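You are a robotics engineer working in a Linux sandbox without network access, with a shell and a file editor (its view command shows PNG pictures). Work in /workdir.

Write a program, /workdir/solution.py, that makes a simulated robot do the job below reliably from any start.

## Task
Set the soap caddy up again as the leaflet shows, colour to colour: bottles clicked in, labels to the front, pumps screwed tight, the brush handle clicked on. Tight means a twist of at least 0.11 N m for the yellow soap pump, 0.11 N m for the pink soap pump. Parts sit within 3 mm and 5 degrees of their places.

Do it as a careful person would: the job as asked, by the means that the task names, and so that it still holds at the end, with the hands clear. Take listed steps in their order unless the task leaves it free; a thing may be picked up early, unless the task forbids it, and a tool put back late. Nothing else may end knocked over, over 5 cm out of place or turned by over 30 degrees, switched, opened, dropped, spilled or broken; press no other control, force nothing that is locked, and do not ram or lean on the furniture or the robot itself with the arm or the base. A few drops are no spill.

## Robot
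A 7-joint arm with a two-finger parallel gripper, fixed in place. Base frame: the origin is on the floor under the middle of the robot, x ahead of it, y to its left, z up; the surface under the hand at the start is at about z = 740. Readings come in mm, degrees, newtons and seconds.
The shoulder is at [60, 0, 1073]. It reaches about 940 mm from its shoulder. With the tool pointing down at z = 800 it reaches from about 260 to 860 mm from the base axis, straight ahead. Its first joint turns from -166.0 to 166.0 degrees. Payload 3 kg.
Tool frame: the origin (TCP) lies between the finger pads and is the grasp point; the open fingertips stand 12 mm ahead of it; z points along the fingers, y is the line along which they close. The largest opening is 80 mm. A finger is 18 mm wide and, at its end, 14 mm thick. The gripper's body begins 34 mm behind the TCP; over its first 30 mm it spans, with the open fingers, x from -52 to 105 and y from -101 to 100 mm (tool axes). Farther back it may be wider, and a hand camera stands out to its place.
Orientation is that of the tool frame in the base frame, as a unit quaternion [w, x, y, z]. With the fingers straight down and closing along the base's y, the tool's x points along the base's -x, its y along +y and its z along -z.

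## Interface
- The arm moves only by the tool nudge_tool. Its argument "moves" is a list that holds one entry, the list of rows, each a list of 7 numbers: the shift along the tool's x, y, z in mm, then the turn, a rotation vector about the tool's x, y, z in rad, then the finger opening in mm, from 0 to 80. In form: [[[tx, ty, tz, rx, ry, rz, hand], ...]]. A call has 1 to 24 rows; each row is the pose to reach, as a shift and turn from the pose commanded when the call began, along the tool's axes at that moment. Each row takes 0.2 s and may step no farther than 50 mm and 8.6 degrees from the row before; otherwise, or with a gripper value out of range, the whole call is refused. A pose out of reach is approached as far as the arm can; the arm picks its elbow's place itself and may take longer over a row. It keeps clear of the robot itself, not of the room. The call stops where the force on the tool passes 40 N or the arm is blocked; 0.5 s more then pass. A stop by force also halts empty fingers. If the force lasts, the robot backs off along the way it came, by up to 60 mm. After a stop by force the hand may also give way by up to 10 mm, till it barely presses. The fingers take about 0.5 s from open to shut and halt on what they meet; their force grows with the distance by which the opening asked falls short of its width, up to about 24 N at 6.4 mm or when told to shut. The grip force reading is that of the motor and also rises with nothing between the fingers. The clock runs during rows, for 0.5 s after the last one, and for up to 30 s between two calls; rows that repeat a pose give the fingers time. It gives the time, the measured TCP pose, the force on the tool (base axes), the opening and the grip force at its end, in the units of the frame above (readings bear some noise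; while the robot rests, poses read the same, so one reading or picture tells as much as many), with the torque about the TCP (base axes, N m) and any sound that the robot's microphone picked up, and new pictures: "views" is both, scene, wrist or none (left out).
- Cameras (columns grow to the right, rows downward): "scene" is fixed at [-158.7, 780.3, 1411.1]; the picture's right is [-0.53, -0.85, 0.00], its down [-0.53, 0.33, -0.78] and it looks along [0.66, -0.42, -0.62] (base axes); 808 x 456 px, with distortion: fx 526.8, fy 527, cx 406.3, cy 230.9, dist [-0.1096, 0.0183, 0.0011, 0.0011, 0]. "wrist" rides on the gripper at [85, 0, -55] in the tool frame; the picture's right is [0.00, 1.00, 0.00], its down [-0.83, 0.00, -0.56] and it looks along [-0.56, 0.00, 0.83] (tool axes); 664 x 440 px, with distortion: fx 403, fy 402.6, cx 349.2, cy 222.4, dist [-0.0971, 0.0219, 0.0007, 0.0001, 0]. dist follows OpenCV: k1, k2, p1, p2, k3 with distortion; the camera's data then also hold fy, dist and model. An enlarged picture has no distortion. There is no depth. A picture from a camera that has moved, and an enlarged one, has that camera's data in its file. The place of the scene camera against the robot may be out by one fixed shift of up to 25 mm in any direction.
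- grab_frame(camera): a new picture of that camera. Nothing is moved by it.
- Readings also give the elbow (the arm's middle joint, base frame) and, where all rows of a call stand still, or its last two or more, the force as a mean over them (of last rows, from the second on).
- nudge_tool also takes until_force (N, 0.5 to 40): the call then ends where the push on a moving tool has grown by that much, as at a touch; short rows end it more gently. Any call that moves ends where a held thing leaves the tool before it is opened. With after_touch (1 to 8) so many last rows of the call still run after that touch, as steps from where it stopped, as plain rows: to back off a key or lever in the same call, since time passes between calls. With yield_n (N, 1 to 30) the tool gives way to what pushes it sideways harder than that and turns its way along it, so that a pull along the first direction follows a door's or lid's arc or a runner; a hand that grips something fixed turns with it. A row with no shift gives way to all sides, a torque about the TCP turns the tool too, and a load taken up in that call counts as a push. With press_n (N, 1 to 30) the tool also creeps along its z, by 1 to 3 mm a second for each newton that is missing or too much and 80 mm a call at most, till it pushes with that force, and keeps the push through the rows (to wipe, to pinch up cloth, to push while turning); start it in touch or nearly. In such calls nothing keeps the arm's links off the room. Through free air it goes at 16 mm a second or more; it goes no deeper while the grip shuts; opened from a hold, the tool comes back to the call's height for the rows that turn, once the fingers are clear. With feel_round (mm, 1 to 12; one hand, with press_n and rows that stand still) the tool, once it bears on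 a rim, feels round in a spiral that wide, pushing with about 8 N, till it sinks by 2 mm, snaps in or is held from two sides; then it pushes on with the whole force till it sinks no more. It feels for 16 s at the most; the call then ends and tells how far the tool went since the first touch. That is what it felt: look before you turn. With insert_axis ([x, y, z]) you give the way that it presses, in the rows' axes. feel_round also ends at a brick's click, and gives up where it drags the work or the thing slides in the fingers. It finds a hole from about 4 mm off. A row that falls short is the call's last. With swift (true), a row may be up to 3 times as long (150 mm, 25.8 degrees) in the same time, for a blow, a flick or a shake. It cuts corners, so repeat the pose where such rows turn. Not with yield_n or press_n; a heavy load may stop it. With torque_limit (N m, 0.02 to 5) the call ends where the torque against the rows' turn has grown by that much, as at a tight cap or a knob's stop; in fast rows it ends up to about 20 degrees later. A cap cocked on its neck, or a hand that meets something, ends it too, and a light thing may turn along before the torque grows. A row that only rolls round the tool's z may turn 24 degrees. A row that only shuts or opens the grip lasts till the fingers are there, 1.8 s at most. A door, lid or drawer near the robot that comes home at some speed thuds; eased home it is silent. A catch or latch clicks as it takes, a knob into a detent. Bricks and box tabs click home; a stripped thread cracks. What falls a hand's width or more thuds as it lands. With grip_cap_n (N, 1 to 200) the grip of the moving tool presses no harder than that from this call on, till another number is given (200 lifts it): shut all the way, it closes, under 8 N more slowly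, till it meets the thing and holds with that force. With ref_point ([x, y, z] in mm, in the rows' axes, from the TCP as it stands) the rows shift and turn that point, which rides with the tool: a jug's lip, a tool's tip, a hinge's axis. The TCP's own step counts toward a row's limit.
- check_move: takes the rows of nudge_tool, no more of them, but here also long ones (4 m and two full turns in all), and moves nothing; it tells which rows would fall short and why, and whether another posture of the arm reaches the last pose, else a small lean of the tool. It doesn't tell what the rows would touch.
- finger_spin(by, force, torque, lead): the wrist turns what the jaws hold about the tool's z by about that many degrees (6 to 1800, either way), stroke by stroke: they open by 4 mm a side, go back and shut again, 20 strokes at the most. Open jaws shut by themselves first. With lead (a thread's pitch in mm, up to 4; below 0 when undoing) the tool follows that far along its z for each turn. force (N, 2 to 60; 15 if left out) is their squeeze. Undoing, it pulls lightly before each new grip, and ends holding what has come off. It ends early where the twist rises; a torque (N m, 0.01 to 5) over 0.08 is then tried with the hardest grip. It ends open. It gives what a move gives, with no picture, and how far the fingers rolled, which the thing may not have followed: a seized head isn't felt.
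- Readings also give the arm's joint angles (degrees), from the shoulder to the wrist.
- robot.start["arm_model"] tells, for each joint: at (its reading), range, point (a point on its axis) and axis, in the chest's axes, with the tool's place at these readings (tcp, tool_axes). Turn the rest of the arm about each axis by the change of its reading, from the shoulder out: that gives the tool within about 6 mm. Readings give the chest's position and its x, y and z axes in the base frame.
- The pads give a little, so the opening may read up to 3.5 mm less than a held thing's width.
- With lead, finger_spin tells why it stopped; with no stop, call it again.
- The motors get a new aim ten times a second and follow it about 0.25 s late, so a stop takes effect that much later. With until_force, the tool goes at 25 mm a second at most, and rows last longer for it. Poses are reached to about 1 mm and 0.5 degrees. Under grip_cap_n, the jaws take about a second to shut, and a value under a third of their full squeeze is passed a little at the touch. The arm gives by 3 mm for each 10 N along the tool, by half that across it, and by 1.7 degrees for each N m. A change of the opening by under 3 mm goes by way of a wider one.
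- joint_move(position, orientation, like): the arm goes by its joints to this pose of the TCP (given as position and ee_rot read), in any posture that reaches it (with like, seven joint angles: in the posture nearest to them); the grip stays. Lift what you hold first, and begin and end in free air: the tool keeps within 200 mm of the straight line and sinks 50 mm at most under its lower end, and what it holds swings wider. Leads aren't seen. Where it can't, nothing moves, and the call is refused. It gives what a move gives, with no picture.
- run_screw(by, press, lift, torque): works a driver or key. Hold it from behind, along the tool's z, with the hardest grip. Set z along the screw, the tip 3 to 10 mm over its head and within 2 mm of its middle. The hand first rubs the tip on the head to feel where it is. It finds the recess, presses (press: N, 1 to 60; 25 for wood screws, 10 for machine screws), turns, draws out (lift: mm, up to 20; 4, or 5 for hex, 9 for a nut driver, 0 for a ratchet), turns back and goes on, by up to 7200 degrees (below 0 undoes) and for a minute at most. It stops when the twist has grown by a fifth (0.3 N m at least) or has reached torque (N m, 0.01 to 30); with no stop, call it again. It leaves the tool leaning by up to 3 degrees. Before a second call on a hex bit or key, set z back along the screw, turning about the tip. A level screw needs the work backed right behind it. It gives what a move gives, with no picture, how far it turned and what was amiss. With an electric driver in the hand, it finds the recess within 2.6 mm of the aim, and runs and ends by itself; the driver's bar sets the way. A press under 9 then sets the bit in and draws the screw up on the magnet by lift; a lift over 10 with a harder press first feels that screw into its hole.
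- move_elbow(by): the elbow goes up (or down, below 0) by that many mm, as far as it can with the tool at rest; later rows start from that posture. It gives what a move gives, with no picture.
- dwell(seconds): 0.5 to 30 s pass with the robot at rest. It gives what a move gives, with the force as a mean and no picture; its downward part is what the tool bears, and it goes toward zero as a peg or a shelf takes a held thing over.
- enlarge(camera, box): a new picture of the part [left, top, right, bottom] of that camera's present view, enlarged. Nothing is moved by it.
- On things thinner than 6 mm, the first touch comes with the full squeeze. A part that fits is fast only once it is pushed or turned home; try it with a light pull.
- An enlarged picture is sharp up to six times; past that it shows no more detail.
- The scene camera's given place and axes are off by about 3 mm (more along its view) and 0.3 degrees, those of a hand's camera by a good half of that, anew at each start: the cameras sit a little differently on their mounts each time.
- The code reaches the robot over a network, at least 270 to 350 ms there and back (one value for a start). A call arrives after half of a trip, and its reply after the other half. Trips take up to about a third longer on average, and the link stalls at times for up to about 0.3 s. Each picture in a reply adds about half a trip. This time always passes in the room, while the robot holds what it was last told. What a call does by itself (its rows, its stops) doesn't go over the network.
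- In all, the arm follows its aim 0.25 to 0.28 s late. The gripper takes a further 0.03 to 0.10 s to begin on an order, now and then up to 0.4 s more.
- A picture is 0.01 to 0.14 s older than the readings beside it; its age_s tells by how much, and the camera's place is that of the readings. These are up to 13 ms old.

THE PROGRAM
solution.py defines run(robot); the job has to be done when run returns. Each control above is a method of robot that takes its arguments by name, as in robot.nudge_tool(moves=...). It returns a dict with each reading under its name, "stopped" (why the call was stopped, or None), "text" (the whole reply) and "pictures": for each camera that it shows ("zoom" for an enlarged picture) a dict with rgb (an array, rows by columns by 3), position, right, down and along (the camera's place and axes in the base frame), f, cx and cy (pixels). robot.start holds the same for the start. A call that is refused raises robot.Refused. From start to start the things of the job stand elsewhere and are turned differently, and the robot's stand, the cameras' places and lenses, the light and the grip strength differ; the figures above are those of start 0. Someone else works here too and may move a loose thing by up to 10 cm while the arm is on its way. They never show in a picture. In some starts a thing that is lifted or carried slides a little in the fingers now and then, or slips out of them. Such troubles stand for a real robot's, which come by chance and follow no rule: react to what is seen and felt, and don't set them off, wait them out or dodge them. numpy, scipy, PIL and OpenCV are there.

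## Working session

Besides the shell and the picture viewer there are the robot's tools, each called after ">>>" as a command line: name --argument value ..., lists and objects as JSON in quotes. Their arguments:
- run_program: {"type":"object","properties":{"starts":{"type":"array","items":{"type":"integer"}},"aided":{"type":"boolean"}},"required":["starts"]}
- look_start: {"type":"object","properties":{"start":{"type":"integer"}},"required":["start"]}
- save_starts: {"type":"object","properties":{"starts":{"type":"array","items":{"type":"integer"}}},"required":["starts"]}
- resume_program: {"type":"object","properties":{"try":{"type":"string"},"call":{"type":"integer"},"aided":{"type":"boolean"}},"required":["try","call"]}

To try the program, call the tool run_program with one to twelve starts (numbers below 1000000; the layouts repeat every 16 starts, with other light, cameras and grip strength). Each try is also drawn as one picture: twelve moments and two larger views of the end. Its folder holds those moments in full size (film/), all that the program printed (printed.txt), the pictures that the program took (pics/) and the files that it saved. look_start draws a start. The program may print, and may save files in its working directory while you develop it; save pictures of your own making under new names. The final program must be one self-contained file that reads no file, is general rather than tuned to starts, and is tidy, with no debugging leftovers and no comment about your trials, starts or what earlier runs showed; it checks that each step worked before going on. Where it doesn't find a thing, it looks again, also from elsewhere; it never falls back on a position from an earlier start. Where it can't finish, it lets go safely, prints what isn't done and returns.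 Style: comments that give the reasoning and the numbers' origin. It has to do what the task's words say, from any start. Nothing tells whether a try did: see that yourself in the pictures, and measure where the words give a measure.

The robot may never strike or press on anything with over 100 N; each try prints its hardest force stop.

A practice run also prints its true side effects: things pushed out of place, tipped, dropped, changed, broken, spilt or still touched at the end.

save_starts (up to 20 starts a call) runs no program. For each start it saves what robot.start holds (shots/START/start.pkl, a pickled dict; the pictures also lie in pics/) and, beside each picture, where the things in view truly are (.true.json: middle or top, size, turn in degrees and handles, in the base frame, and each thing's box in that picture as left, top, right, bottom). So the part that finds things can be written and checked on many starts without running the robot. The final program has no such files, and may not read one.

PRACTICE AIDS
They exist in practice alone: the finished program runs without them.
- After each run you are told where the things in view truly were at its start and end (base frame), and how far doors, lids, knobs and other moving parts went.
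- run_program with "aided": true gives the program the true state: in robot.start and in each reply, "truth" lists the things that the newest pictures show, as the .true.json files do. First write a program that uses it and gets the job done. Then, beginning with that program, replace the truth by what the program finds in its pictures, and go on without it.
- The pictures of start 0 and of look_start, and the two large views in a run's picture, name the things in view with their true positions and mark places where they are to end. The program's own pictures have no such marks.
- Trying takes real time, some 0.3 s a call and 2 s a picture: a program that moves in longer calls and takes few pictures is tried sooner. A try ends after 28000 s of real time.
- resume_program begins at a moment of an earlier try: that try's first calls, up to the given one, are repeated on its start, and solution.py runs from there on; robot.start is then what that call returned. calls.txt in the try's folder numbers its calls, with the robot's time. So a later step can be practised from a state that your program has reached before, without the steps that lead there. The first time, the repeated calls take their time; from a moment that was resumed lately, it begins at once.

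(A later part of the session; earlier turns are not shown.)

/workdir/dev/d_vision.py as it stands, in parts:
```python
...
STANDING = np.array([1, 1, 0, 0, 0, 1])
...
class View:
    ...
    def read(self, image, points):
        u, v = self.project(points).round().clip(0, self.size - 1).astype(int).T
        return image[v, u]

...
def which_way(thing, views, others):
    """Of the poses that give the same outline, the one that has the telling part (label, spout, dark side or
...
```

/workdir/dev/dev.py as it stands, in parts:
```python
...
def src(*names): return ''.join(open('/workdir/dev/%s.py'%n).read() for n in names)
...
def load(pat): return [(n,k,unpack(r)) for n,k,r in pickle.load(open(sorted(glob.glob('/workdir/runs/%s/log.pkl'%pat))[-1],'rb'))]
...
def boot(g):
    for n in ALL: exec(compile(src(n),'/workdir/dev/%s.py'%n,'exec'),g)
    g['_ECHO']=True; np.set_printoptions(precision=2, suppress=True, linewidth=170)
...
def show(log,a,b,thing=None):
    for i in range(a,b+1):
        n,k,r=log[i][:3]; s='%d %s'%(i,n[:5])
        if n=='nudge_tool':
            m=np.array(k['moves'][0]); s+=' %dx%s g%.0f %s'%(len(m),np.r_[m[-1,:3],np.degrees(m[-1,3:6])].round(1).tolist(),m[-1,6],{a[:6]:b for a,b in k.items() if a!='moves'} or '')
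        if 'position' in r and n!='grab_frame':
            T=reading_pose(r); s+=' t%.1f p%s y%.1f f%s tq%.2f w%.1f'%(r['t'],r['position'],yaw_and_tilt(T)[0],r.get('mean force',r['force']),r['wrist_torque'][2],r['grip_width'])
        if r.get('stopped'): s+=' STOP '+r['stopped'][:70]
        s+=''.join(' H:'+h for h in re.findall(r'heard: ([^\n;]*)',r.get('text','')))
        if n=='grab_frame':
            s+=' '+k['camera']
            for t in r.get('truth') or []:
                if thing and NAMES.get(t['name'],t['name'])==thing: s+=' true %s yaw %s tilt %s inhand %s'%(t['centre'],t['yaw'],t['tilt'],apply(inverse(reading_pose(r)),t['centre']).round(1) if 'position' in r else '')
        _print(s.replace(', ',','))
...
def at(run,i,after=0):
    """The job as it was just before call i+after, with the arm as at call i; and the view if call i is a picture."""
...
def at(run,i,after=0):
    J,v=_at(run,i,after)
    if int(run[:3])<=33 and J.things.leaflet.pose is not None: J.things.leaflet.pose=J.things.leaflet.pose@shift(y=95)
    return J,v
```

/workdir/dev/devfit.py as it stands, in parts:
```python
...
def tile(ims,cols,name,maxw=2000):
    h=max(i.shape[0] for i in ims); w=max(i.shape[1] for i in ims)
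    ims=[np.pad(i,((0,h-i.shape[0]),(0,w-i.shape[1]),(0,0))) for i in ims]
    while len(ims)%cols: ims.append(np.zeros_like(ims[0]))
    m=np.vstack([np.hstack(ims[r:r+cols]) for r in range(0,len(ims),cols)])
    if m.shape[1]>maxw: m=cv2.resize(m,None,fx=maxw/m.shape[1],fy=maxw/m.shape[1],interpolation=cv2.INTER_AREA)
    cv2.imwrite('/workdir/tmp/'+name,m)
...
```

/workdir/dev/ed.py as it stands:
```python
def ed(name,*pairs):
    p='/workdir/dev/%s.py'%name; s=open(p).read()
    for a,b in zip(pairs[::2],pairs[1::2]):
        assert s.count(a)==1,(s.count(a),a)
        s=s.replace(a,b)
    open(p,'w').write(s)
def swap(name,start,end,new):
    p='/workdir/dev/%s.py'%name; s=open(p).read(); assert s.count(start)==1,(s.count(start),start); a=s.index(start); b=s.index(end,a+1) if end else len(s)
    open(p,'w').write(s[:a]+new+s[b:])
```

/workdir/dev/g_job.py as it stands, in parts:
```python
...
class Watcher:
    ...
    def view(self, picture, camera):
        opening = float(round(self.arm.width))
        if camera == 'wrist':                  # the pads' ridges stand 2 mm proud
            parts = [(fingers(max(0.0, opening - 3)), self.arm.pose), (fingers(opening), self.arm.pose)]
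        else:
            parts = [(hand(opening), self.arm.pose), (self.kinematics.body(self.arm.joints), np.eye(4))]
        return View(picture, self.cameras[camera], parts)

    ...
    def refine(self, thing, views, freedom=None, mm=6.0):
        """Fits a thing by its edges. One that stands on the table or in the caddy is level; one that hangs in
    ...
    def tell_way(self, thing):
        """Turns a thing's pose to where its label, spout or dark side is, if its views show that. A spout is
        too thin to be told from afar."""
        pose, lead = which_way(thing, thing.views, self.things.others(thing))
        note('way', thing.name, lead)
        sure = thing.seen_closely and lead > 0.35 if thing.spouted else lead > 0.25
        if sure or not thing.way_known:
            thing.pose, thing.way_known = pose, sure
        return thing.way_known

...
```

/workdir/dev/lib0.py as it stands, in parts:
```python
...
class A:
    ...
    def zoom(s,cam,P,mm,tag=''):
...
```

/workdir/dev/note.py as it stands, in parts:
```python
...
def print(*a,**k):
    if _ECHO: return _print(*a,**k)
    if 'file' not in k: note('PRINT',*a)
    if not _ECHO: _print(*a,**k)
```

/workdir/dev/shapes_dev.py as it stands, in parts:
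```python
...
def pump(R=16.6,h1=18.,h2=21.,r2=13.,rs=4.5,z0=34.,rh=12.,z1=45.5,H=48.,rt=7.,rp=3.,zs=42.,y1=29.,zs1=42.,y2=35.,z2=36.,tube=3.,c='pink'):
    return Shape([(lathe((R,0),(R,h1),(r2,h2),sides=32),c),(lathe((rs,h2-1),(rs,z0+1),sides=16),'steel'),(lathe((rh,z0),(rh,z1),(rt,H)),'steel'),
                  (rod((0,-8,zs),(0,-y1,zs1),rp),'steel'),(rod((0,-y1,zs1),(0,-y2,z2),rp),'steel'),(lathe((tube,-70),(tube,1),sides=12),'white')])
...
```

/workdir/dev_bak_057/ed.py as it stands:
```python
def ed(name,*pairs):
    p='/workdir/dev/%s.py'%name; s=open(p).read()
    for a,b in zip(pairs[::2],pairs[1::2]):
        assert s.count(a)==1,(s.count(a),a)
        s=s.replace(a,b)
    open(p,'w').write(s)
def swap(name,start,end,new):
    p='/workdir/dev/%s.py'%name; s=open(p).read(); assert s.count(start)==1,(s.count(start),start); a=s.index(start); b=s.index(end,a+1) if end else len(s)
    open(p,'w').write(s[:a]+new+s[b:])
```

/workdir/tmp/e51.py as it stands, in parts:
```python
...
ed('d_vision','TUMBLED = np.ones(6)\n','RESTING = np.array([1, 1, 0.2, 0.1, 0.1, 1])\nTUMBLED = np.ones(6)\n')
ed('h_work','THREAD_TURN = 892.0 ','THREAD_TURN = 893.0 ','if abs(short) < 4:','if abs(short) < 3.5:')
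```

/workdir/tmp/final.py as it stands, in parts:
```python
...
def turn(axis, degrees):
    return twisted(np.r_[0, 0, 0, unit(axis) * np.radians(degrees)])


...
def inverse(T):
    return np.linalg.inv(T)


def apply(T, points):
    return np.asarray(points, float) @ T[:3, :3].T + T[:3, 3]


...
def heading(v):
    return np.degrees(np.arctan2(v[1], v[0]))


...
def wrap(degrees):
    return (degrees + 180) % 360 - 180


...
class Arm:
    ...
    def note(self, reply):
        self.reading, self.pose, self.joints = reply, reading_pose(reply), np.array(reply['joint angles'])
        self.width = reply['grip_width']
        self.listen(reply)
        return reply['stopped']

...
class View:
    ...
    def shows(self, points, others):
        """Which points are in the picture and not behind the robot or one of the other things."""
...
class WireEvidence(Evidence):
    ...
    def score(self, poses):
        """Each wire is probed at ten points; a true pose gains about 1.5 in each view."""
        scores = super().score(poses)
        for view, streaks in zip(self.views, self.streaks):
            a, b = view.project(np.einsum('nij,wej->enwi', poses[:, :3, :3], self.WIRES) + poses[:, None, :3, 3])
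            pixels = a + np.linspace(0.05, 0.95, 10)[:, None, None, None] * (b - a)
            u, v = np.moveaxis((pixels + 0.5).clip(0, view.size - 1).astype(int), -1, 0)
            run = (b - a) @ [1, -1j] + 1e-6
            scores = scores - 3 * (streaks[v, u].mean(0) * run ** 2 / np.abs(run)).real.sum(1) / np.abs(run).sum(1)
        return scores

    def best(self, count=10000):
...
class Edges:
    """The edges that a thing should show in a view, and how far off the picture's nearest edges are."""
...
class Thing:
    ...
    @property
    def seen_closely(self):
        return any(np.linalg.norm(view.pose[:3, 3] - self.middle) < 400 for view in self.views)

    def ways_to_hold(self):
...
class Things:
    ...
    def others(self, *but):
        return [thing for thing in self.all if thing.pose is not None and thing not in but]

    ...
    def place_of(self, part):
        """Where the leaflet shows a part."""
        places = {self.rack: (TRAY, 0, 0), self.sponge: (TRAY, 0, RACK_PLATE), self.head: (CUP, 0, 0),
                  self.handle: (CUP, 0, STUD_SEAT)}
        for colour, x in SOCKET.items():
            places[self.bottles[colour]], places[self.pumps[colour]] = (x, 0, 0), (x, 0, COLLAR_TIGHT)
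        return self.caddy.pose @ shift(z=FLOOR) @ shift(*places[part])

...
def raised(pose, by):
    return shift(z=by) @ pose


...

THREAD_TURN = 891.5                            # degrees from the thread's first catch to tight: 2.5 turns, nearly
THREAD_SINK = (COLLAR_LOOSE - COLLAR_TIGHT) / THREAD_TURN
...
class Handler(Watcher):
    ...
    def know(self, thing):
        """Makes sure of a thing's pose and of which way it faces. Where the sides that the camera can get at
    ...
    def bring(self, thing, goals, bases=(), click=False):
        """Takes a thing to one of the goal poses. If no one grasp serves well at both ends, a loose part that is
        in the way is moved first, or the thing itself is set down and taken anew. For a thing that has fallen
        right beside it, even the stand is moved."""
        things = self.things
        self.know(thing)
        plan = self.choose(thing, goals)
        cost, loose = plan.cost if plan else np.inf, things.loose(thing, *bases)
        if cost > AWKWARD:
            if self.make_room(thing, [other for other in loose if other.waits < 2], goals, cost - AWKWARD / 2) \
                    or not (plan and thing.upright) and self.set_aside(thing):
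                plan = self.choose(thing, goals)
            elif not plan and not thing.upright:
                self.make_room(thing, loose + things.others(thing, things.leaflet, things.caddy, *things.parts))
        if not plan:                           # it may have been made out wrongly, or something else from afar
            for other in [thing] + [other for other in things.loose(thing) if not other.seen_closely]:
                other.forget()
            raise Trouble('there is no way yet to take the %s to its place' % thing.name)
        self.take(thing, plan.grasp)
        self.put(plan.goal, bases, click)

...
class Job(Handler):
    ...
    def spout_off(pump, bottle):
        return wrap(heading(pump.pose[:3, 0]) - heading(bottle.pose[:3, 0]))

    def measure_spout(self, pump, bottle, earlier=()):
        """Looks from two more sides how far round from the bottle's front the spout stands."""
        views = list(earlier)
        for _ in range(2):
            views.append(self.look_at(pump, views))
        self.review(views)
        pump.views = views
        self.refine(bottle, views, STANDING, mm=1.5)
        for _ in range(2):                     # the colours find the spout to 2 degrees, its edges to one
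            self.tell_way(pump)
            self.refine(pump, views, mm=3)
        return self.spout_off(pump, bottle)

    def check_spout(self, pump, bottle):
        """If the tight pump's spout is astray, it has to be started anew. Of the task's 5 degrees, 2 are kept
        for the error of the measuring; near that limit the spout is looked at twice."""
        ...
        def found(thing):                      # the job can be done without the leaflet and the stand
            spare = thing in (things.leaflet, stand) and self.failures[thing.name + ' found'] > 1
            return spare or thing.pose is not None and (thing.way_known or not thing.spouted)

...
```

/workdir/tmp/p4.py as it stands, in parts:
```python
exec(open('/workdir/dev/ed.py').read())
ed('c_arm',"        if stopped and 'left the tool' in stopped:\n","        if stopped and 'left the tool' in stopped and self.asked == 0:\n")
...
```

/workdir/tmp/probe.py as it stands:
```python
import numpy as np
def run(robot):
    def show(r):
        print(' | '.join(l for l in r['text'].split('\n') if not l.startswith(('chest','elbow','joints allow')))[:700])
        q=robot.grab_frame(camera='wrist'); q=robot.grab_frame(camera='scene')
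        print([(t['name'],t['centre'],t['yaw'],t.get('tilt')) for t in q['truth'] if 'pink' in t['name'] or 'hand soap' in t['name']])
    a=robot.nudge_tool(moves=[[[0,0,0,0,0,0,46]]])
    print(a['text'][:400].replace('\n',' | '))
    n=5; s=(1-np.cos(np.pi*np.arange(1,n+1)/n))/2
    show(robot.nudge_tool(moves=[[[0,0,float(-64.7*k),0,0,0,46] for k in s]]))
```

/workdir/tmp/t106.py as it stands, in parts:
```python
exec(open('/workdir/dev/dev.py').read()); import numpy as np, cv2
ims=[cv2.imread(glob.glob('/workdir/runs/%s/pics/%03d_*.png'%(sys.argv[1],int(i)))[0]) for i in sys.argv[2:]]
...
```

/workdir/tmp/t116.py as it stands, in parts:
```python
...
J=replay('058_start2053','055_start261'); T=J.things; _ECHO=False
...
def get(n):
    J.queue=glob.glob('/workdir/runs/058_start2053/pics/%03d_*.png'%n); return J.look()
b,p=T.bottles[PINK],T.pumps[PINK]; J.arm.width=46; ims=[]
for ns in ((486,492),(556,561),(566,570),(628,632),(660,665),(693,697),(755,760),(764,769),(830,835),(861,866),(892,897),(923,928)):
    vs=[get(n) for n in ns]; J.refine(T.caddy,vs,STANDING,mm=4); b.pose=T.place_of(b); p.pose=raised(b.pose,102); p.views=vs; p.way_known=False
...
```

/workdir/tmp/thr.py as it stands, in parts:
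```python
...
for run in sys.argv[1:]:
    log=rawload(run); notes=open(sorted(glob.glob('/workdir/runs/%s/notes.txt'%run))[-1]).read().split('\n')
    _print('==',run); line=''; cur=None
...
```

>>> resume_program --try "058_start2053" --call 879 --aided true

```text
start 2053: the program ran to its end; ended at 1858 s after 4 calls; force stops 0; side effects: ss pump2 is still touched; picture: runs/060_start2053/film.png
truly, at the start (base frame, mm): soap caddy middle [379.0, 319.0, 760.0], turned -152.0 degrees; sponge rack middle [133.0, 377.0, 763.0], turned -42.0 degrees; scouring sponge middle [567.0, -29.0, 768.0], turned 3.0 degrees; brush head middle [259.0, 424.0, 763.0], turned -50.0 degrees; dish soap bottle middle [168.0, 455.0, 796.0], turned -84.0 degrees; yellow soap pump middle [539.0, 186.0, 811.0], turned -31.0 degrees; hand soap bottle middle [341.0, 538.0, 796.0], turned -96.0 degrees; pink soap pump middle [586.0, 157.0, 811.0], turned -31.0 degrees; brush handle middle [639.0, 138.0, 806.0], turned -31.0 degrees
truly, at the end (base frame, mm): soap caddy middle [378.0, 319.0, 760.0], turned -153.0 degrees; sponge rack middle [405.0, 333.0, 777.0], turned 28.0 degrees; scouring sponge middle [405.0, 334.0, 786.0], turned -153.0 degrees; brush head middle [334.0, 297.0, 777.0], turned -43.0 degrees; dish soap bottle middle [478.0, 370.0, 811.0], turned -155.0 degrees; yellow soap pump middle [473.0, 379.0, 842.0], turned -153.0 degrees; hand soap bottle middle [283.0, 287.0, 855.0], turned -153.0 degrees; pink soap pump middle [283.0, 288.0, 894.0], turned 165.0 degrees; brush handle middle [639.0, 138.0, 806.0], turned -31.0 degrees; drying stand middle [592.0, 166.0, 781.0], turned -31.0 degrees
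t: 1855.1 | position: [276.4, 267.3, 875.9] | ee_rot: [0.001, 0.354, 0.935, -0.001] | force: [-0.7, 0.9, 0.5] | mean force: [0.56, 0.15, 1.18] | wrist_torque: [0.0, 0.0, 0.01] | grip_width: 46.3 | grip_force: 0.2 | joint angles: [15.4, -13.3, 40.6, 165.7, 19.7, 26.0, 78.8] | elbow: [31.3, 47.1, 1395.2] | joints allow a turn about the tool's z of: [60.0, -310.0] | chest position: [0.1, 0.2, 1072.9] | chest axes: [[1.0, 0.
t: 1857.1 | position: [275.6, 267.4, 939.4] | ee_rot: [0.0, 0.353, 0.936, -0.003] | force: [-0.6, -0.9, -2.8] | wrist_torque: [-0.06, 0.02, -0.01] | grip_width: 46.2 | grip_force: 0.1 | joint angles: [19.8, -26.9, 35.6, 163.6, 23.2, 41.6, 75.8]
[('hand soap bottle', [287.0, 297.0, 855.0], -151.0, 20), ('pink soap pump', [285.0, 294.0, 893.0], 168.0, 20)]
```

```bash
cd /workdir; cp solution.py tmp/probe.py; cp tmp/final_058.py solution.py; ls runs/059_start2053/pics runs/060_start2053/pics | tail -20
```

```text
runs/059_start2053/pics:
946_scene.json
946_scene.png
947_wrist.json
947_wrist.png

runs/060_start2053/pics:
949_wrist.json
949_wrist.png
950_scene.json
950_scene.png
```

```bash
cd /workdir; sed -n '/^def which_way/,$p' dev/d_vision.py; python - <<'E'
s=open('/workdir/tmp/t116.py').read().split('for ns in')[0]
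s+='''
for ns in ((486,492),(628,632),(660,665),(693,697),(830,835),(861,866),(892,897),(923,928)):
    vs=[get(n) for n in ns]; J.refine(T.caddy,vs,STANDING,mm=4); b.pose=T.place_of(b); p.pose=raised(b.pose,106)@turn(Z,172); p.views=vs; p.way_known=True
    out=[]
    for _ in range(2):
        pose,lead=which_way(p,vs,T.others(p)); J.tell_way(p); J.refine(p,vs,mm=3)
        out.append('way %.0f lead %.2f -> %.1f'%(heading((inverse(b.pose)@pose)[:3,0]),lead,J.spout_off(p,b)))
    _print(ns,out)
    for v in vs:
        ims.append(zoom(v,apply(p.pose,[0,0,35]),[p],mm=55,px=190)); cv2.putText(ims[-1],v.file[:3],(2,12),0,.45,(255,255,255))
tile(ims,8,'a.png',1560)
'''
open('/workdir/tmp/t117.py','w').write(s)
E
python tmp/t117.py | grep -v look
```

```text
def which_way(thing, views, others):
    """Of the poses that give the same outline, the one that has the telling part (label, spout, dark side or
    colour marks) in the right place, and its lead over the next. A full view of that part counts 1, and one
    of a place where it is not -1; so a label is also found on the one side that no view shows."""
    shape, poses = thing.shape, thing.pose @ thing.lookalikes
    if len(poses) == 1:
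        return thing.pose, np.inf
    telling = (shape.skin_colour != thing.colour) & (np.hypot(*shape.skin.T[:2]) > 13)
    normals, colours = shape.skin_normal[telling], shape.skin_colour[telling]
    points, scores = shape.skin[telling] + 0.5 * normals, np.zeros(len(poses))
    for view in views:
        places = np.vstack([apply(pose, points) for pose in poses])
        found = view.colours_at(places, others)
        if thing.spouted:                      # before something grey, a steel spout neither shows nor fails to
            found[view.broad_grey(places, 10)] = UNKNOWN
        found = found.reshape(len(poses), -1)
        for k, pose in enumerate(poses):
            eye = apply(inverse(pose), view.pose[:3, 3])
            area = np.maximum((normals * unit(eye - points)).sum(1), 0) * ~shape.hides(points, eye)
            scores[k] += area @ np.select([found[k] == colours, found[k] == UNKNOWN], [1, 0], -1)
    scores /= np.maximum(normals @ DIRECTIONS.T, 0).sum(0).max()
    best = poses[scores.argmax()]
    return best, scores.max() - max(s for s, pose in zip(scores, poses) if gap(best, pose)[1] > 50)
(486, 492) ['way 136 lead 0.23 -> 170.7', 'way 139 lead 0.32 -> 170.3']
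(628, 632) ['way 136 lead 0.65 -> 140.2', 'way 132 lead 0.60 -> 133.2']
(660, 665) ['way 164 lead 0.15 -> 169.0', 'way -147 lead 0.08 -> 168.2']
(693, 697) ['way 172 lead 0.24 -> 172.0', 'way 172 lead 0.17 -> 172.0']
(830, 835) ['way -168 lead 0.88 -> -169.2', 'way -153 lead 0.99 -> -154.5']
(861, 866) ['way 160 lead 0.50 -> 158.4', 'way 158 lead 0.39 -> 158.0']
(892, 897) ['way -156 lead 0.97 -> -154.9', 'way -151 lead 0.99 -> -152.6']
(923, 928) ['way 136 lead 0.06 -> 175.1', 'way 135 lead 0.25 -> 176.2']
```

View /workdir/tmp/a.png

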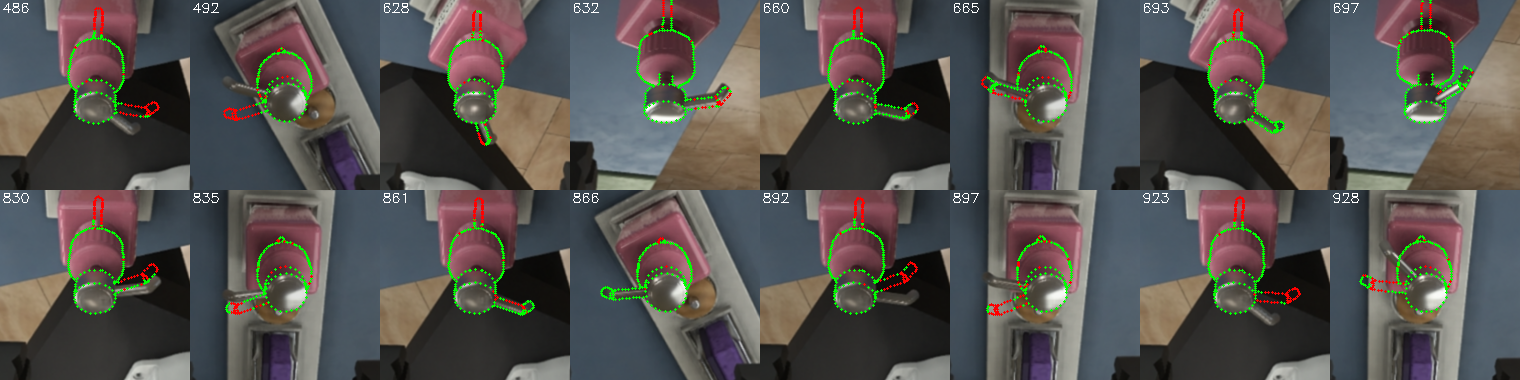

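```bash
cd /workdir; cat > tmp/t118.py <<'E'
import sys
part=int(sys.argv[1])
s=open('/workdir/tmp/t116.py').read().split('for ns in')[0]
if part==0: exec(s)
else: exec(open('/workdir/dev/dev.py').read()); boot(globals()); _ECHO=False
import inspect
w=src('d_vision'); w=w[w.index('def which_way'):]; w=w[:w.index('    best = poses')].replace('which_way','colour_scores')+'    return scores\n'; exec(w)
def curves(p,vs,T):
    base=p.pose; others=T.others(p); C=[colour_scores(p,[v],others) for v in vs]; E=np.zeros((len(vs),90,2,2))
    for k,p.pose in enumerate(base@p.lookalikes):
        for j,v in enumerate(vs):
            e=Edges(p,v,others,1.0); l=apply(inverse(p.pose),e.points); on=(l[:,1]<-13)&(l[:,2]>30)&e.rim
            ax=apply(p.pose,[0,-20,42.6]); n=np.cross(ax-v.pose[:3,3],p.pose[:3,1]); side=(e.points-ax)@n>0
            g=e.length*e.strength*np.exp(-e.off**2)
            for m,q in enumerate((side,~side)): E[j,k,m]=g[on&q].sum(),e.length[on&q].sum()
    p.pose=base; return np.array(C),E
out=[]; t0=time.time()
if part==0:
  for ns,true in (((486,492),136.6),((628,632),140),((660,665),168),((693,697),172),((830,835),-160),((861,866),158),((892,897),172),((923,928),136),((556,561),-35),((755,760),-4.4)):
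    vs=[get(n) for n in ns]; J.refine(T.caddy,vs,STANDING,mm=4); b.pose=T.place_of(b); p.pose=raised(b.pose,106 if abs(true)>90 else 98)@turn(Z,true); J.refine(p,vs,np.array([1,1,.2,.1,.1,0]),mm=3)
    out.append(('2053',ns,*curves(p,vs,T),0.0))
  _print('time',time.time()-t0)
runs=[f.split('/')[-2] for f in sorted(glob.glob('/workdir/runs/05*/log.pkl')) if os.path.getsize(f)>1e6 and os.path.exists(f.replace('log','states'))]
for run in runs[part::2]:
    if time.time()-t0>330: break
    try:
        for i in [int(l[1:l.index(']')]) for l in open('/workdir/runs/%s/notes.txt'%run) if '] spout' in l]:
            J,v2=at(run,i,1); log=J.log; j=max(k for k in range(i) if log[k][0]=='grab_frame'); J,v1=at(run,j,i+1-j); J,v2=at(run,i,1); T=J.things
            p=min(T.pumps.values(),key=lambda p:1e9 if p.pose is None else np.linalg.norm(np.cross(p.middle-v2.pose[:3,3],v2.pose[:3,2])))
            e=wrap(heading(p.pose[:3,0])-J.tr[p.name]['yaw']); p.pose=p.pose@turn(Z,-e)
            out.append((run,i,*curves(p,[v1,v2],T),e))
    except Exception as e: _print(run,repr(e))
pickle.dump(out,open('/workdir/tmp/sp%d.pkl'%part,'wb')); _print(part,len(out),time.time()-t0)
E
export OMP_NUM_THREADS=1 OPENBLAS_NUM_THREADS=1; (python tmp/t118.py 0 | grep -v look) & python tmp/t118.py 1; wait
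cat > tmp/t119.py <<'E'
import pickle,numpy as np
np.set_printoptions(precision=2,suppress=True,linewidth=170)
D=sum((pickle.load(open('/workdir/tmp/sp%d.pkl'%k,'rb')) for k in (0,1)),[])
ang=(np.arange(90)*4+180)%360-180
print(len(D),'old err',np.percentile([abs(d[4]) for d in D[10:]],[50,90,99,100]))
def ev(name,f):
    errs=[];leads=[]
    for run,i,C,E,e in D:
        s=f(C,E); errs.append(ang[s.argmax()]); leads.append(s[abs(ang)<=4].max()-s[abs(ang)>=16].max())
    errs=np.array(errs); print(name,'wrong',(abs(errs)>8).sum(),'>4',(abs(errs)>4).sum(),errs[:10],np.array(leads[:10]),np.percentile(leads,[0,5,50]))
S=lambda E:E[...,0].sum((0,2))/50
M=lambda E:E[...,0].min(2).sum(0)/25
N=lambda E,c=.4:(E[...,0]-c*E[...,1]).sum((0,2))/50
ev('colour',lambda C,E:C.sum(0)); ev('sum',lambda C,E:S(E)); ev('min',lambda C,E:M(E)); ev('net',lambda C,E:N(E)); ev('net.2',lambda C,E:N(E,.2))
for w in (.15,.3,.6): ev('sum+%g'%w,lambda C,E:S(E)+w*C.sum(0)); ev('net+%g'%w,lambda C,E:N(E,.3)+w*C.sum(0))
E
python tmp/t119.py
```

```text
1 72 79.02076959609985
time 7.895081281661987
0 70 79.1763026714325
142 old err [ 0.4   1.13  2.07 13.81]
colour wrong 3 >4 5 [ 0 -4 44  0  8  0 36  0  0  4] [ 0.28  0.23 -0.09  0.17  0.07  0.53 -0.19  0.15  1.08  0.87] [-0.23  0.16  1.25]
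sum wrong 1 >4 1 [  0   0  -4   0 -12   0   0   0   0   0] [ 0.68  0.9   0.48  0.83 -0.01  0.6   0.72  0.85  1.07  0.93] [-0.01  0.43  0.76]
min wrong 1 >4 1 [  0   0  -4   0 -12   0   0   0   0   0] [ 0.65  0.73  0.58  0.69 -0.03  0.66  0.53  0.91  0.79  0.91] [-0.03  0.33  0.71]
net wrong 0 >4 1 [ 0  0 -4  0 -8  0  0  0  0  0] [0.66 0.88 0.46 0.83 0.02 0.55 0.62 0.86 0.96 0.95] [0.02 0.45 0.74]
net.2 wrong 0 >4 1 [ 0  0 -4  0 -8  0  0  0  0  0] [0.67 0.89 0.47 0.83 0.01 0.57 0.67 0.86 1.02 0.94] [0.01 0.45 0.75]
sum+0.15 wrong 0 >4 1 [ 0  0 -4  0 -8  0  0  0  0  0] [0.87 0.94 0.52 1.01 0.05 0.82 0.9  1.02 1.32 1.13] [0.05 0.56 0.99]
net+0.15 wrong 0 >4 1 [ 0  0 -4  0 -8  0  0  0  0  0] [0.86 0.93 0.51 1.01 0.07 0.78 0.83 1.03 1.25 1.11] [0.07 0.59 0.98]
sum+0.3 wrong 0 >4 1 [ 0  0 -4  0 -8  0  0  0  0  0] [1.07 0.99 0.57 1.19 0.11 1.04 1.01 1.18 1.55 1.28] [0.11 0.72 1.21]
net+0.3 wrong 0 >4 1 [ 0  0 -4  0 -8  0  0  0  0  0] [1.05 0.97 0.56 1.19 0.13 1.01 0.96 1.2  1.48 1.25] [0.13 0.73 1.19]
sum+0.6 wrong 0 >4 1 [ 0  0 -4  0 -8  0  0  0  0  0] [1.46 1.08 0.66 1.45 0.22 1.49 1.14 1.29 2.02 1.57] [0.22 0.97 1.6 ]
net+0.6 wrong 0 >4 1 [ 0  0 -4  0 -8  0  0  0  0  0] [1.44 1.06 0.65 1.43 0.25 1.45 1.13 1.32 1.95 1.55] [0.24 1.   1.6 ]
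```

```bash
cd /workdir; python - <<'E'
exec(open('/workdir/dev/ed.py').read())
ed('d_vision','''def which_way(thing, views, others):
''','''def spout_edges(pump, view, others):
    """For each way that a pump may face, how much of the spout's outline, some 50 mm, is found within about 1 mm."""
    start, shares = pump.pose, []
    for pump.pose in start @ pump.lookalikes:
        edges = Edges(pump, view, others, 1.0)
        _, y, z = apply(inverse(pump.pose), edges.points).T
        shares.append((edges.length * edges.strength * np.exp(-edges.off ** 2)) @ (edges.rim & (y < -13) & (z > 30)))
    pump.pose = start
    return np.array(shares) / 50


def which_way(thing, views, others, by_edges=()):
''','''    of a place where it is not -1; so a label is also found on the one side that no view shows."""
''','''    of a place where it is not -1; so a label is also found on the one side that no view shows. Grey things behind
    a steel spout can mislead its colour, so in the views named in by_edges its outline counts for more."""
''','''        found = found.reshape(len(poses), -1)
''','''        found, weight = found.reshape(len(poses), -1), 0.3 if view in by_edges else 1
''','''            scores[k] += area @ np.select(''','''            scores[k] += weight * area @ np.select(''',
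'''    best = poses[scores.argmax()]
    return best, scores.max()''','''    scores += sum(spout_edges(thing, view, others) for view in by_edges)
    best = poses[scores.argmax()]
    return best, scores.max()''')
ed('e_thing','''    def seen_closely(self):
        return any(np.linalg.norm(view.pose[:3, 3] - self.middle) < 400 for view in self.views)
''','''    def close_views(self):
        return [view for view in self.views if np.linalg.norm(view.pose[:3, 3] - self.middle) < 400]
''')
ed('g_job','''        pose, lead = which_way(thing, thing.views, self.things.others(thing))
        note('way', thing.name, lead)
        sure = thing.seen_closely and lead > 0.35 if thing.spouted else lead > 0.25
''','''        close = thing.close_views if thing.spouted else []
        pose, lead = which_way(thing, close or thing.views, self.things.others(thing), close)
        note('way', thing.name, lead)
        sure = bool(close) and lead > 0.4 if thing.spouted else lead > 0.25
''')
ed('h_work','not other.seen_closely]','not other.close_views]','THREAD_TURN = 891.5 ','THREAD_TURN = 892.0 ',
'''        """Looks from two more sides how far round from the bottle's front the spout stands."""
''','''        """Looks from two more sides, at the least, how far round from the bottle's front the spout stands."""
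''','''        pump.views = views
        self.refine(bottle, views, STANDING, mm=1.5)
        for _ in range(2):                     # the colours find the spout to 2 degrees, its edges to one
            self.tell_way(pump)
            self.refine(pump, views, mm=3)
''','''        self.refine(bottle, views, STANDING, mm=1.5)
        self.refine(pump, views, mm=3)
        # Nothing is taken on trust here: a finger that gets under the spout lifts the bottle out.
        pump.views, pump.way_known = views, False
        self.know(pump)
        for _ in range(2):                     # that finds the spout to 2 degrees, the fit to one
            self.refine(pump, pump.views, mm=3)
''')
E
grep -n seen_closely dev/[a-h]_*.py
cat > tmp/t120.py <<'E'
import sys
part=int(sys.argv[1])
s=open('/workdir/tmp/t116.py').read().split('for ns in')[0]
if part==0: exec(s)
else: exec(open('/workdir/dev/dev.py').read()); boot(globals()); _ECHO=False
def meas(J,p,b,vs):
    q=list(vs); J.look_at=lambda *a,**k:q.pop(0); p.seated=True
    return J.measure_spout(p,b)
rng=np.random.default_rng(0); t0=time.time()
if part==0:
  for ns in ((486,492),(628,632),(660,665),(693,697),(830,835),(861,866),(892,897),(923,928)):
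    vs=[get(n) for n in ns]; J.refine(T.caddy,vs,STANDING,mm=4); b.pose=T.place_of(b); p.pose=raised(b.pose,106)@turn(Z,172); p.way_known=True
    _print(ns,'%.1f'%meas(J,p,b,vs),_NOTES[-2])
runs=[f.split('/')[-2] for f in sorted(glob.glob('/workdir/runs/05*/log.pkl')) if os.path.getsize(f)>1e6 and os.path.exists(f.replace('log','states'))]
old=[];new=[];leads=[];st=[]
for run in runs[part::2]:
    L=list(open('/workdir/runs/%s/notes.txt'%run))
    for i in [int(l[1:l.index(']')]) for l in L if '] spout' in l]:
        J,v2=at(run,i,1); log=J.log; j=max(k for k in range(i) if log[k][0]=='grab_frame'); J,v1=at(run,j,i+1-j); J,v2=at(run,i,1); T=J.things
        p=min(T.pumps.values(),key=lambda p:1e9 if p.pose is None else np.linalg.norm(np.cross(p.middle-v2.pose[:3,3],v2.pose[:3,2])))
        e=lambda:wrap(heading(p.pose[:3,0])-J.tr[p.name]['yaw']); old.append(e()); J,v2=at(run,i,0); p.pose=p.pose@turn(Z,rng.uniform(-60,60))
        try: meas(J,p,T.bottles[p.colour],[v1,v2]); new.append(e()); leads.append(float(_NOTES[-2].split()[-1]))
        except Exception as x: _print(run,i,repr(x))
    first=min(int(l[1:l.index(']')]) for l in L if '] plan' in l)
    for l in L:
        i=int(l[1:l.index(']')])
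        if '] way' in l and 'pump' in l and i<=first:
            J,v=at(run,i,1); p=J.by[' '.join(l.split()[2:4])]; gs=[k for k in range(i+1) if J.log[k][0]=='grab_frame' and J.log[k][1]['camera']=='wrist'][5:]
            vs=[at(run,k,i+1-k)[1] for k in gs]; J,v=at(run,i,1); p.views=vs; p.way_known=False
            if p.close_views and p.name in J.tr:
                o=e(); ok=J.tell_way(p); st.append((float(l.split()[-1]),o,float(_NOTES[-1].split()[-1]),e()))
st=np.array(st)
_print(part,len(new),'old',np.percentile(np.abs(old),[50,90,99,100]),'new',np.percentile(np.abs(new),[50,90,99,100]),'lead',np.percentile(leads,[0,5,50]))
_print('stand',len(st),'old sure',(st[:,0]>.35).sum(),np.abs(st[st[:,0]>.35,1]).max(),'new sure',(st[:,2]>.4).sum(),np.abs(st[st[:,2]>.4,3]).max(),time.time()-t0)
E
export OMP_NUM_THREADS=1 OPENBLAS_NUM_THREADS=1; (timeout 500 python tmp/t120.py 0 | grep -v look) & timeout 500 python tmp/t120.py 1; wait
```

```text
055_start259 547 IndexError('pop from empty list')
1 71 old [ 0.39  1.13  5.14 13.81] new [0.41 1.23 1.86 1.98] lead [0.62 0.88 1.33]
stand 38 old sure 36 11.208302530976994 new sure 15 3.4323882805655046 126.74351358413696
(486, 492) 136.4 [0] way pink pump 0.96
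(628, 632) 139.7 [0] way pink pump 1.45
(660, 665) 161.8 [0] way pink pump 0.85
(693, 697) 171.5 [0] way pink pump 1.33
(830, 835) -170.7 [0] way pink pump 1.40
(861, 866) 157.2 [0] way pink pump 0.92
(892, 897) 172.4 [0] way pink pump 1.20
(923, 928) 135.9 [0] way pink pump 1.15
0 60 old [0.45 1.04 1.74 2.28] new [0.52 1.09 1.74 2.32] lead [0.61 0.72 1.34]
stand 39 old sure 38 4.273735136984897 new sure 17 2.6407049534599025 122.64044237136841
```

```bash
cd /workdir; sed -e "s/if '\] spout' in l\]/if 0]/" -e "s/if part==0:/if 0:/" -e "s/float(_NOTES\[-1\].split()\[-1\]),e()))/float(_NOTES[-1].split()[-1]),e(),len(p.close_views),which_way(p,p.close_views,J.things.others(p))[1],max(spout_edges(p,p.close_views[-1],J.things.others(p)))))/" -e "/^_print(part/d" -e "s/^old=\[\]/e=lambda:wrap(heading(p.pose[:3,0])-J.tr[p.name]['yaw']);old=[]/" tmp/t120.py > tmp/t121.py; echo "_print(st[np.argsort(st[:,2])][:26])" >> tmp/t121.py; export OMP_NUM_THREADS=1 OPENBLAS_NUM_THREADS=1; timeout 500 python tmp/t121.py 1
```

```text
stand 38 old sure 36 11.208302530976994 new sure 15 3.4323882805655046 67.45991158485413
[[   1.65    0.68    0.      0.68    2.      0.      0.  ]
 [   0.67    0.16    0.    -51.84    2.      0.      0.  ]
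 [   0.58   -1.39    0.     -1.39    3.      0.      0.  ]
 [   1.47    0.72    0.      0.72    3.      0.      0.  ]
 [   1.14   -0.16    0.     -0.16    3.      0.      0.  ]
 [   3.01   -0.22    0.     -0.22    2.      0.      0.  ]
 [   0.02   -4.07    0.     -4.07    2.      0.      0.  ]
 [   1.3     3.17    0.      3.17    2.      0.      0.  ]
 [   1.46    0.75    0.      0.75    3.      0.      0.  ]
 [   1.63   -0.44    0.     -0.44    3.      0.      0.  ]
 [   1.19    7.6     0.02 -140.42    3.      0.      0.03]
 [   0.86   -0.52    0.05  -96.52    2.      0.      0.24]
 [   1.57    0.66    0.07 -131.34    3.      0.      0.07]
 [   2.24   -0.5     0.1    -8.5     3.      0.12    0.27]
 [   0.99   -0.42    0.12  -68.38    2.      0.      0.  ]
 [   0.43   -2.16    0.17    1.84    4.      0.43    0.73]
 [   2.28   -0.48    0.18   -4.48    4.      0.6     0.43]
 [   1.69    3.06    0.19    3.06    4.      0.11    0.75]
 [   1.94   -0.21    0.22  -68.22    3.      0.      0.26]
 [   1.27    1.04    0.26    1.04    4.      0.37    0.73]
 [   1.46   -0.47    0.33  -24.47    3.      0.      0.  ]
 [   2.3    -0.95    0.36   -4.95    4.      0.68    0.47]
 [   0.77    2.35    0.36    2.35    3.      0.77    0.56]
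 [   1.25   11.21    0.49   -0.78    4.      0.59    0.78]
 [   3.95   -3.02    0.51    0.98    3.      0.89    0.79]
 [   1.3    -0.57    0.57    3.43    4.      0.99    0.61]]
```

```bash
cd /workdir; python - <<'E'
exec(open('/workdir/dev/ed.py').read())
ed('g_job','lead > 0.4 if thing.spouted','lead > 0.45 if thing.spouted')
E
bash dev/final.sh; cp tmp/final.py solution.py; cp tmp/final.py tmp/final_061.py; diff tmp/final_058.py solution.py
```

```text
once: ['numpy']
attrs never read set()
2308 lines
967c967,978
< def which_way(thing, views, others):
---
> def spout_edges(pump, view, others):
>     """For each way that a pump may face, how much of the spout's outline, some 50 mm, is found within about 1 mm."""
>     start, shares = pump.pose, []
>     for pump.pose in start @ pump.lookalikes:
>         edges = Edges(pump, view, others, 1.0)
>         _, y, z = apply(inverse(pump.pose), edges.points).T
>         shares.append((edges.length * edges.strength * np.exp(-edges.off ** 2)) @ (edges.rim & (y < -13) & (z > 30)))
>     pump.pose = start
>     return np.array(shares) / 50
> 
> 
> def which_way(thing, views, others, by_edges=()):
970c981,982
<     of a place where it is not -1; so a label is also found on the one side that no view shows."""
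---
>     of a place where it is not -1; so a label is also found on the one side that no view shows. Grey things behind
>     a steel spout can mislead its colour, so in the views named in by_edges its outline counts for more."""
982c994
<         found = found.reshape(len(poses), -1)
---
>         found, weight = found.reshape(len(poses), -1), 0.3 if view in by_edges else 1
986c998
<             scores[k] += area @ np.select([found[k] == colours, found[k] == UNKNOWN], [1, 0], -1)
---
>             scores[k] += weight * area @ np.select([found[k] == colours, found[k] == UNKNOWN], [1, 0], -1)
987a1000
>     scores += sum(spout_edges(thing, view, others) for view in by_edges)
1051,1052c1064,1065
<     def seen_closely(self):
<         return any(np.linalg.norm(view.pose[:3, 3] - self.middle) < 400 for view in self.views)
---
>     def close_views(self):
>         return [view for view in self.views if np.linalg.norm(view.pose[:3, 3] - self.middle) < 400]
1550,1551c1563,1565
<         pose, lead = which_way(thing, thing.views, self.things.others(thing))
<         sure = thing.seen_closely and lead > 0.35 if thing.spouted else lead > 0.25
---
>         close = thing.close_views if thing.spouted else []
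>         pose, lead = which_way(thing, close or thing.views, self.things.others(thing), close)
>         sure = bool(close) and lead > 0.45 if thing.spouted else lead > 0.25
1684c1698
< THREAD_TURN = 891.5                            # degrees from the thread's first catch to tight: 2.5 turns, nearly
---
> THREAD_TURN = 892.0                            # degrees from the thread's first catch to tight: 2.5 turns, nearly
1931c1945
<             for other in [thing] + [other for other in things.loose(thing) if not other.seen_closely]:
---
>             for other in [thing] + [other for other in things.loose(thing) if not other.close_views]:
2175c2189
<         """Looks from two more sides how far round from the bottle's front the spout stands."""
---
>         """Looks from two more sides, at the least, how far round from the bottle's front the spout stands."""
2180d2193
<         pump.views = views
2182,2184c2195,2200
<         for _ in range(2):                     # the colours find the spout to 2 degrees, its edges to one
<             self.tell_way(pump)
<             self.refine(pump, views, mm=3)
---
>         self.refine(pump, views, mm=3)
>         # Nothing is taken on trust here: a finger that gets under the spout lifts the bottle out.
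>         pump.views, pump.way_known = views, False
>         self.know(pump)
>         for _ in range(2):                     # that finds the spout to 2 degrees, the fit to one
>             self.refine(pump, pump.views, mm=3)
```

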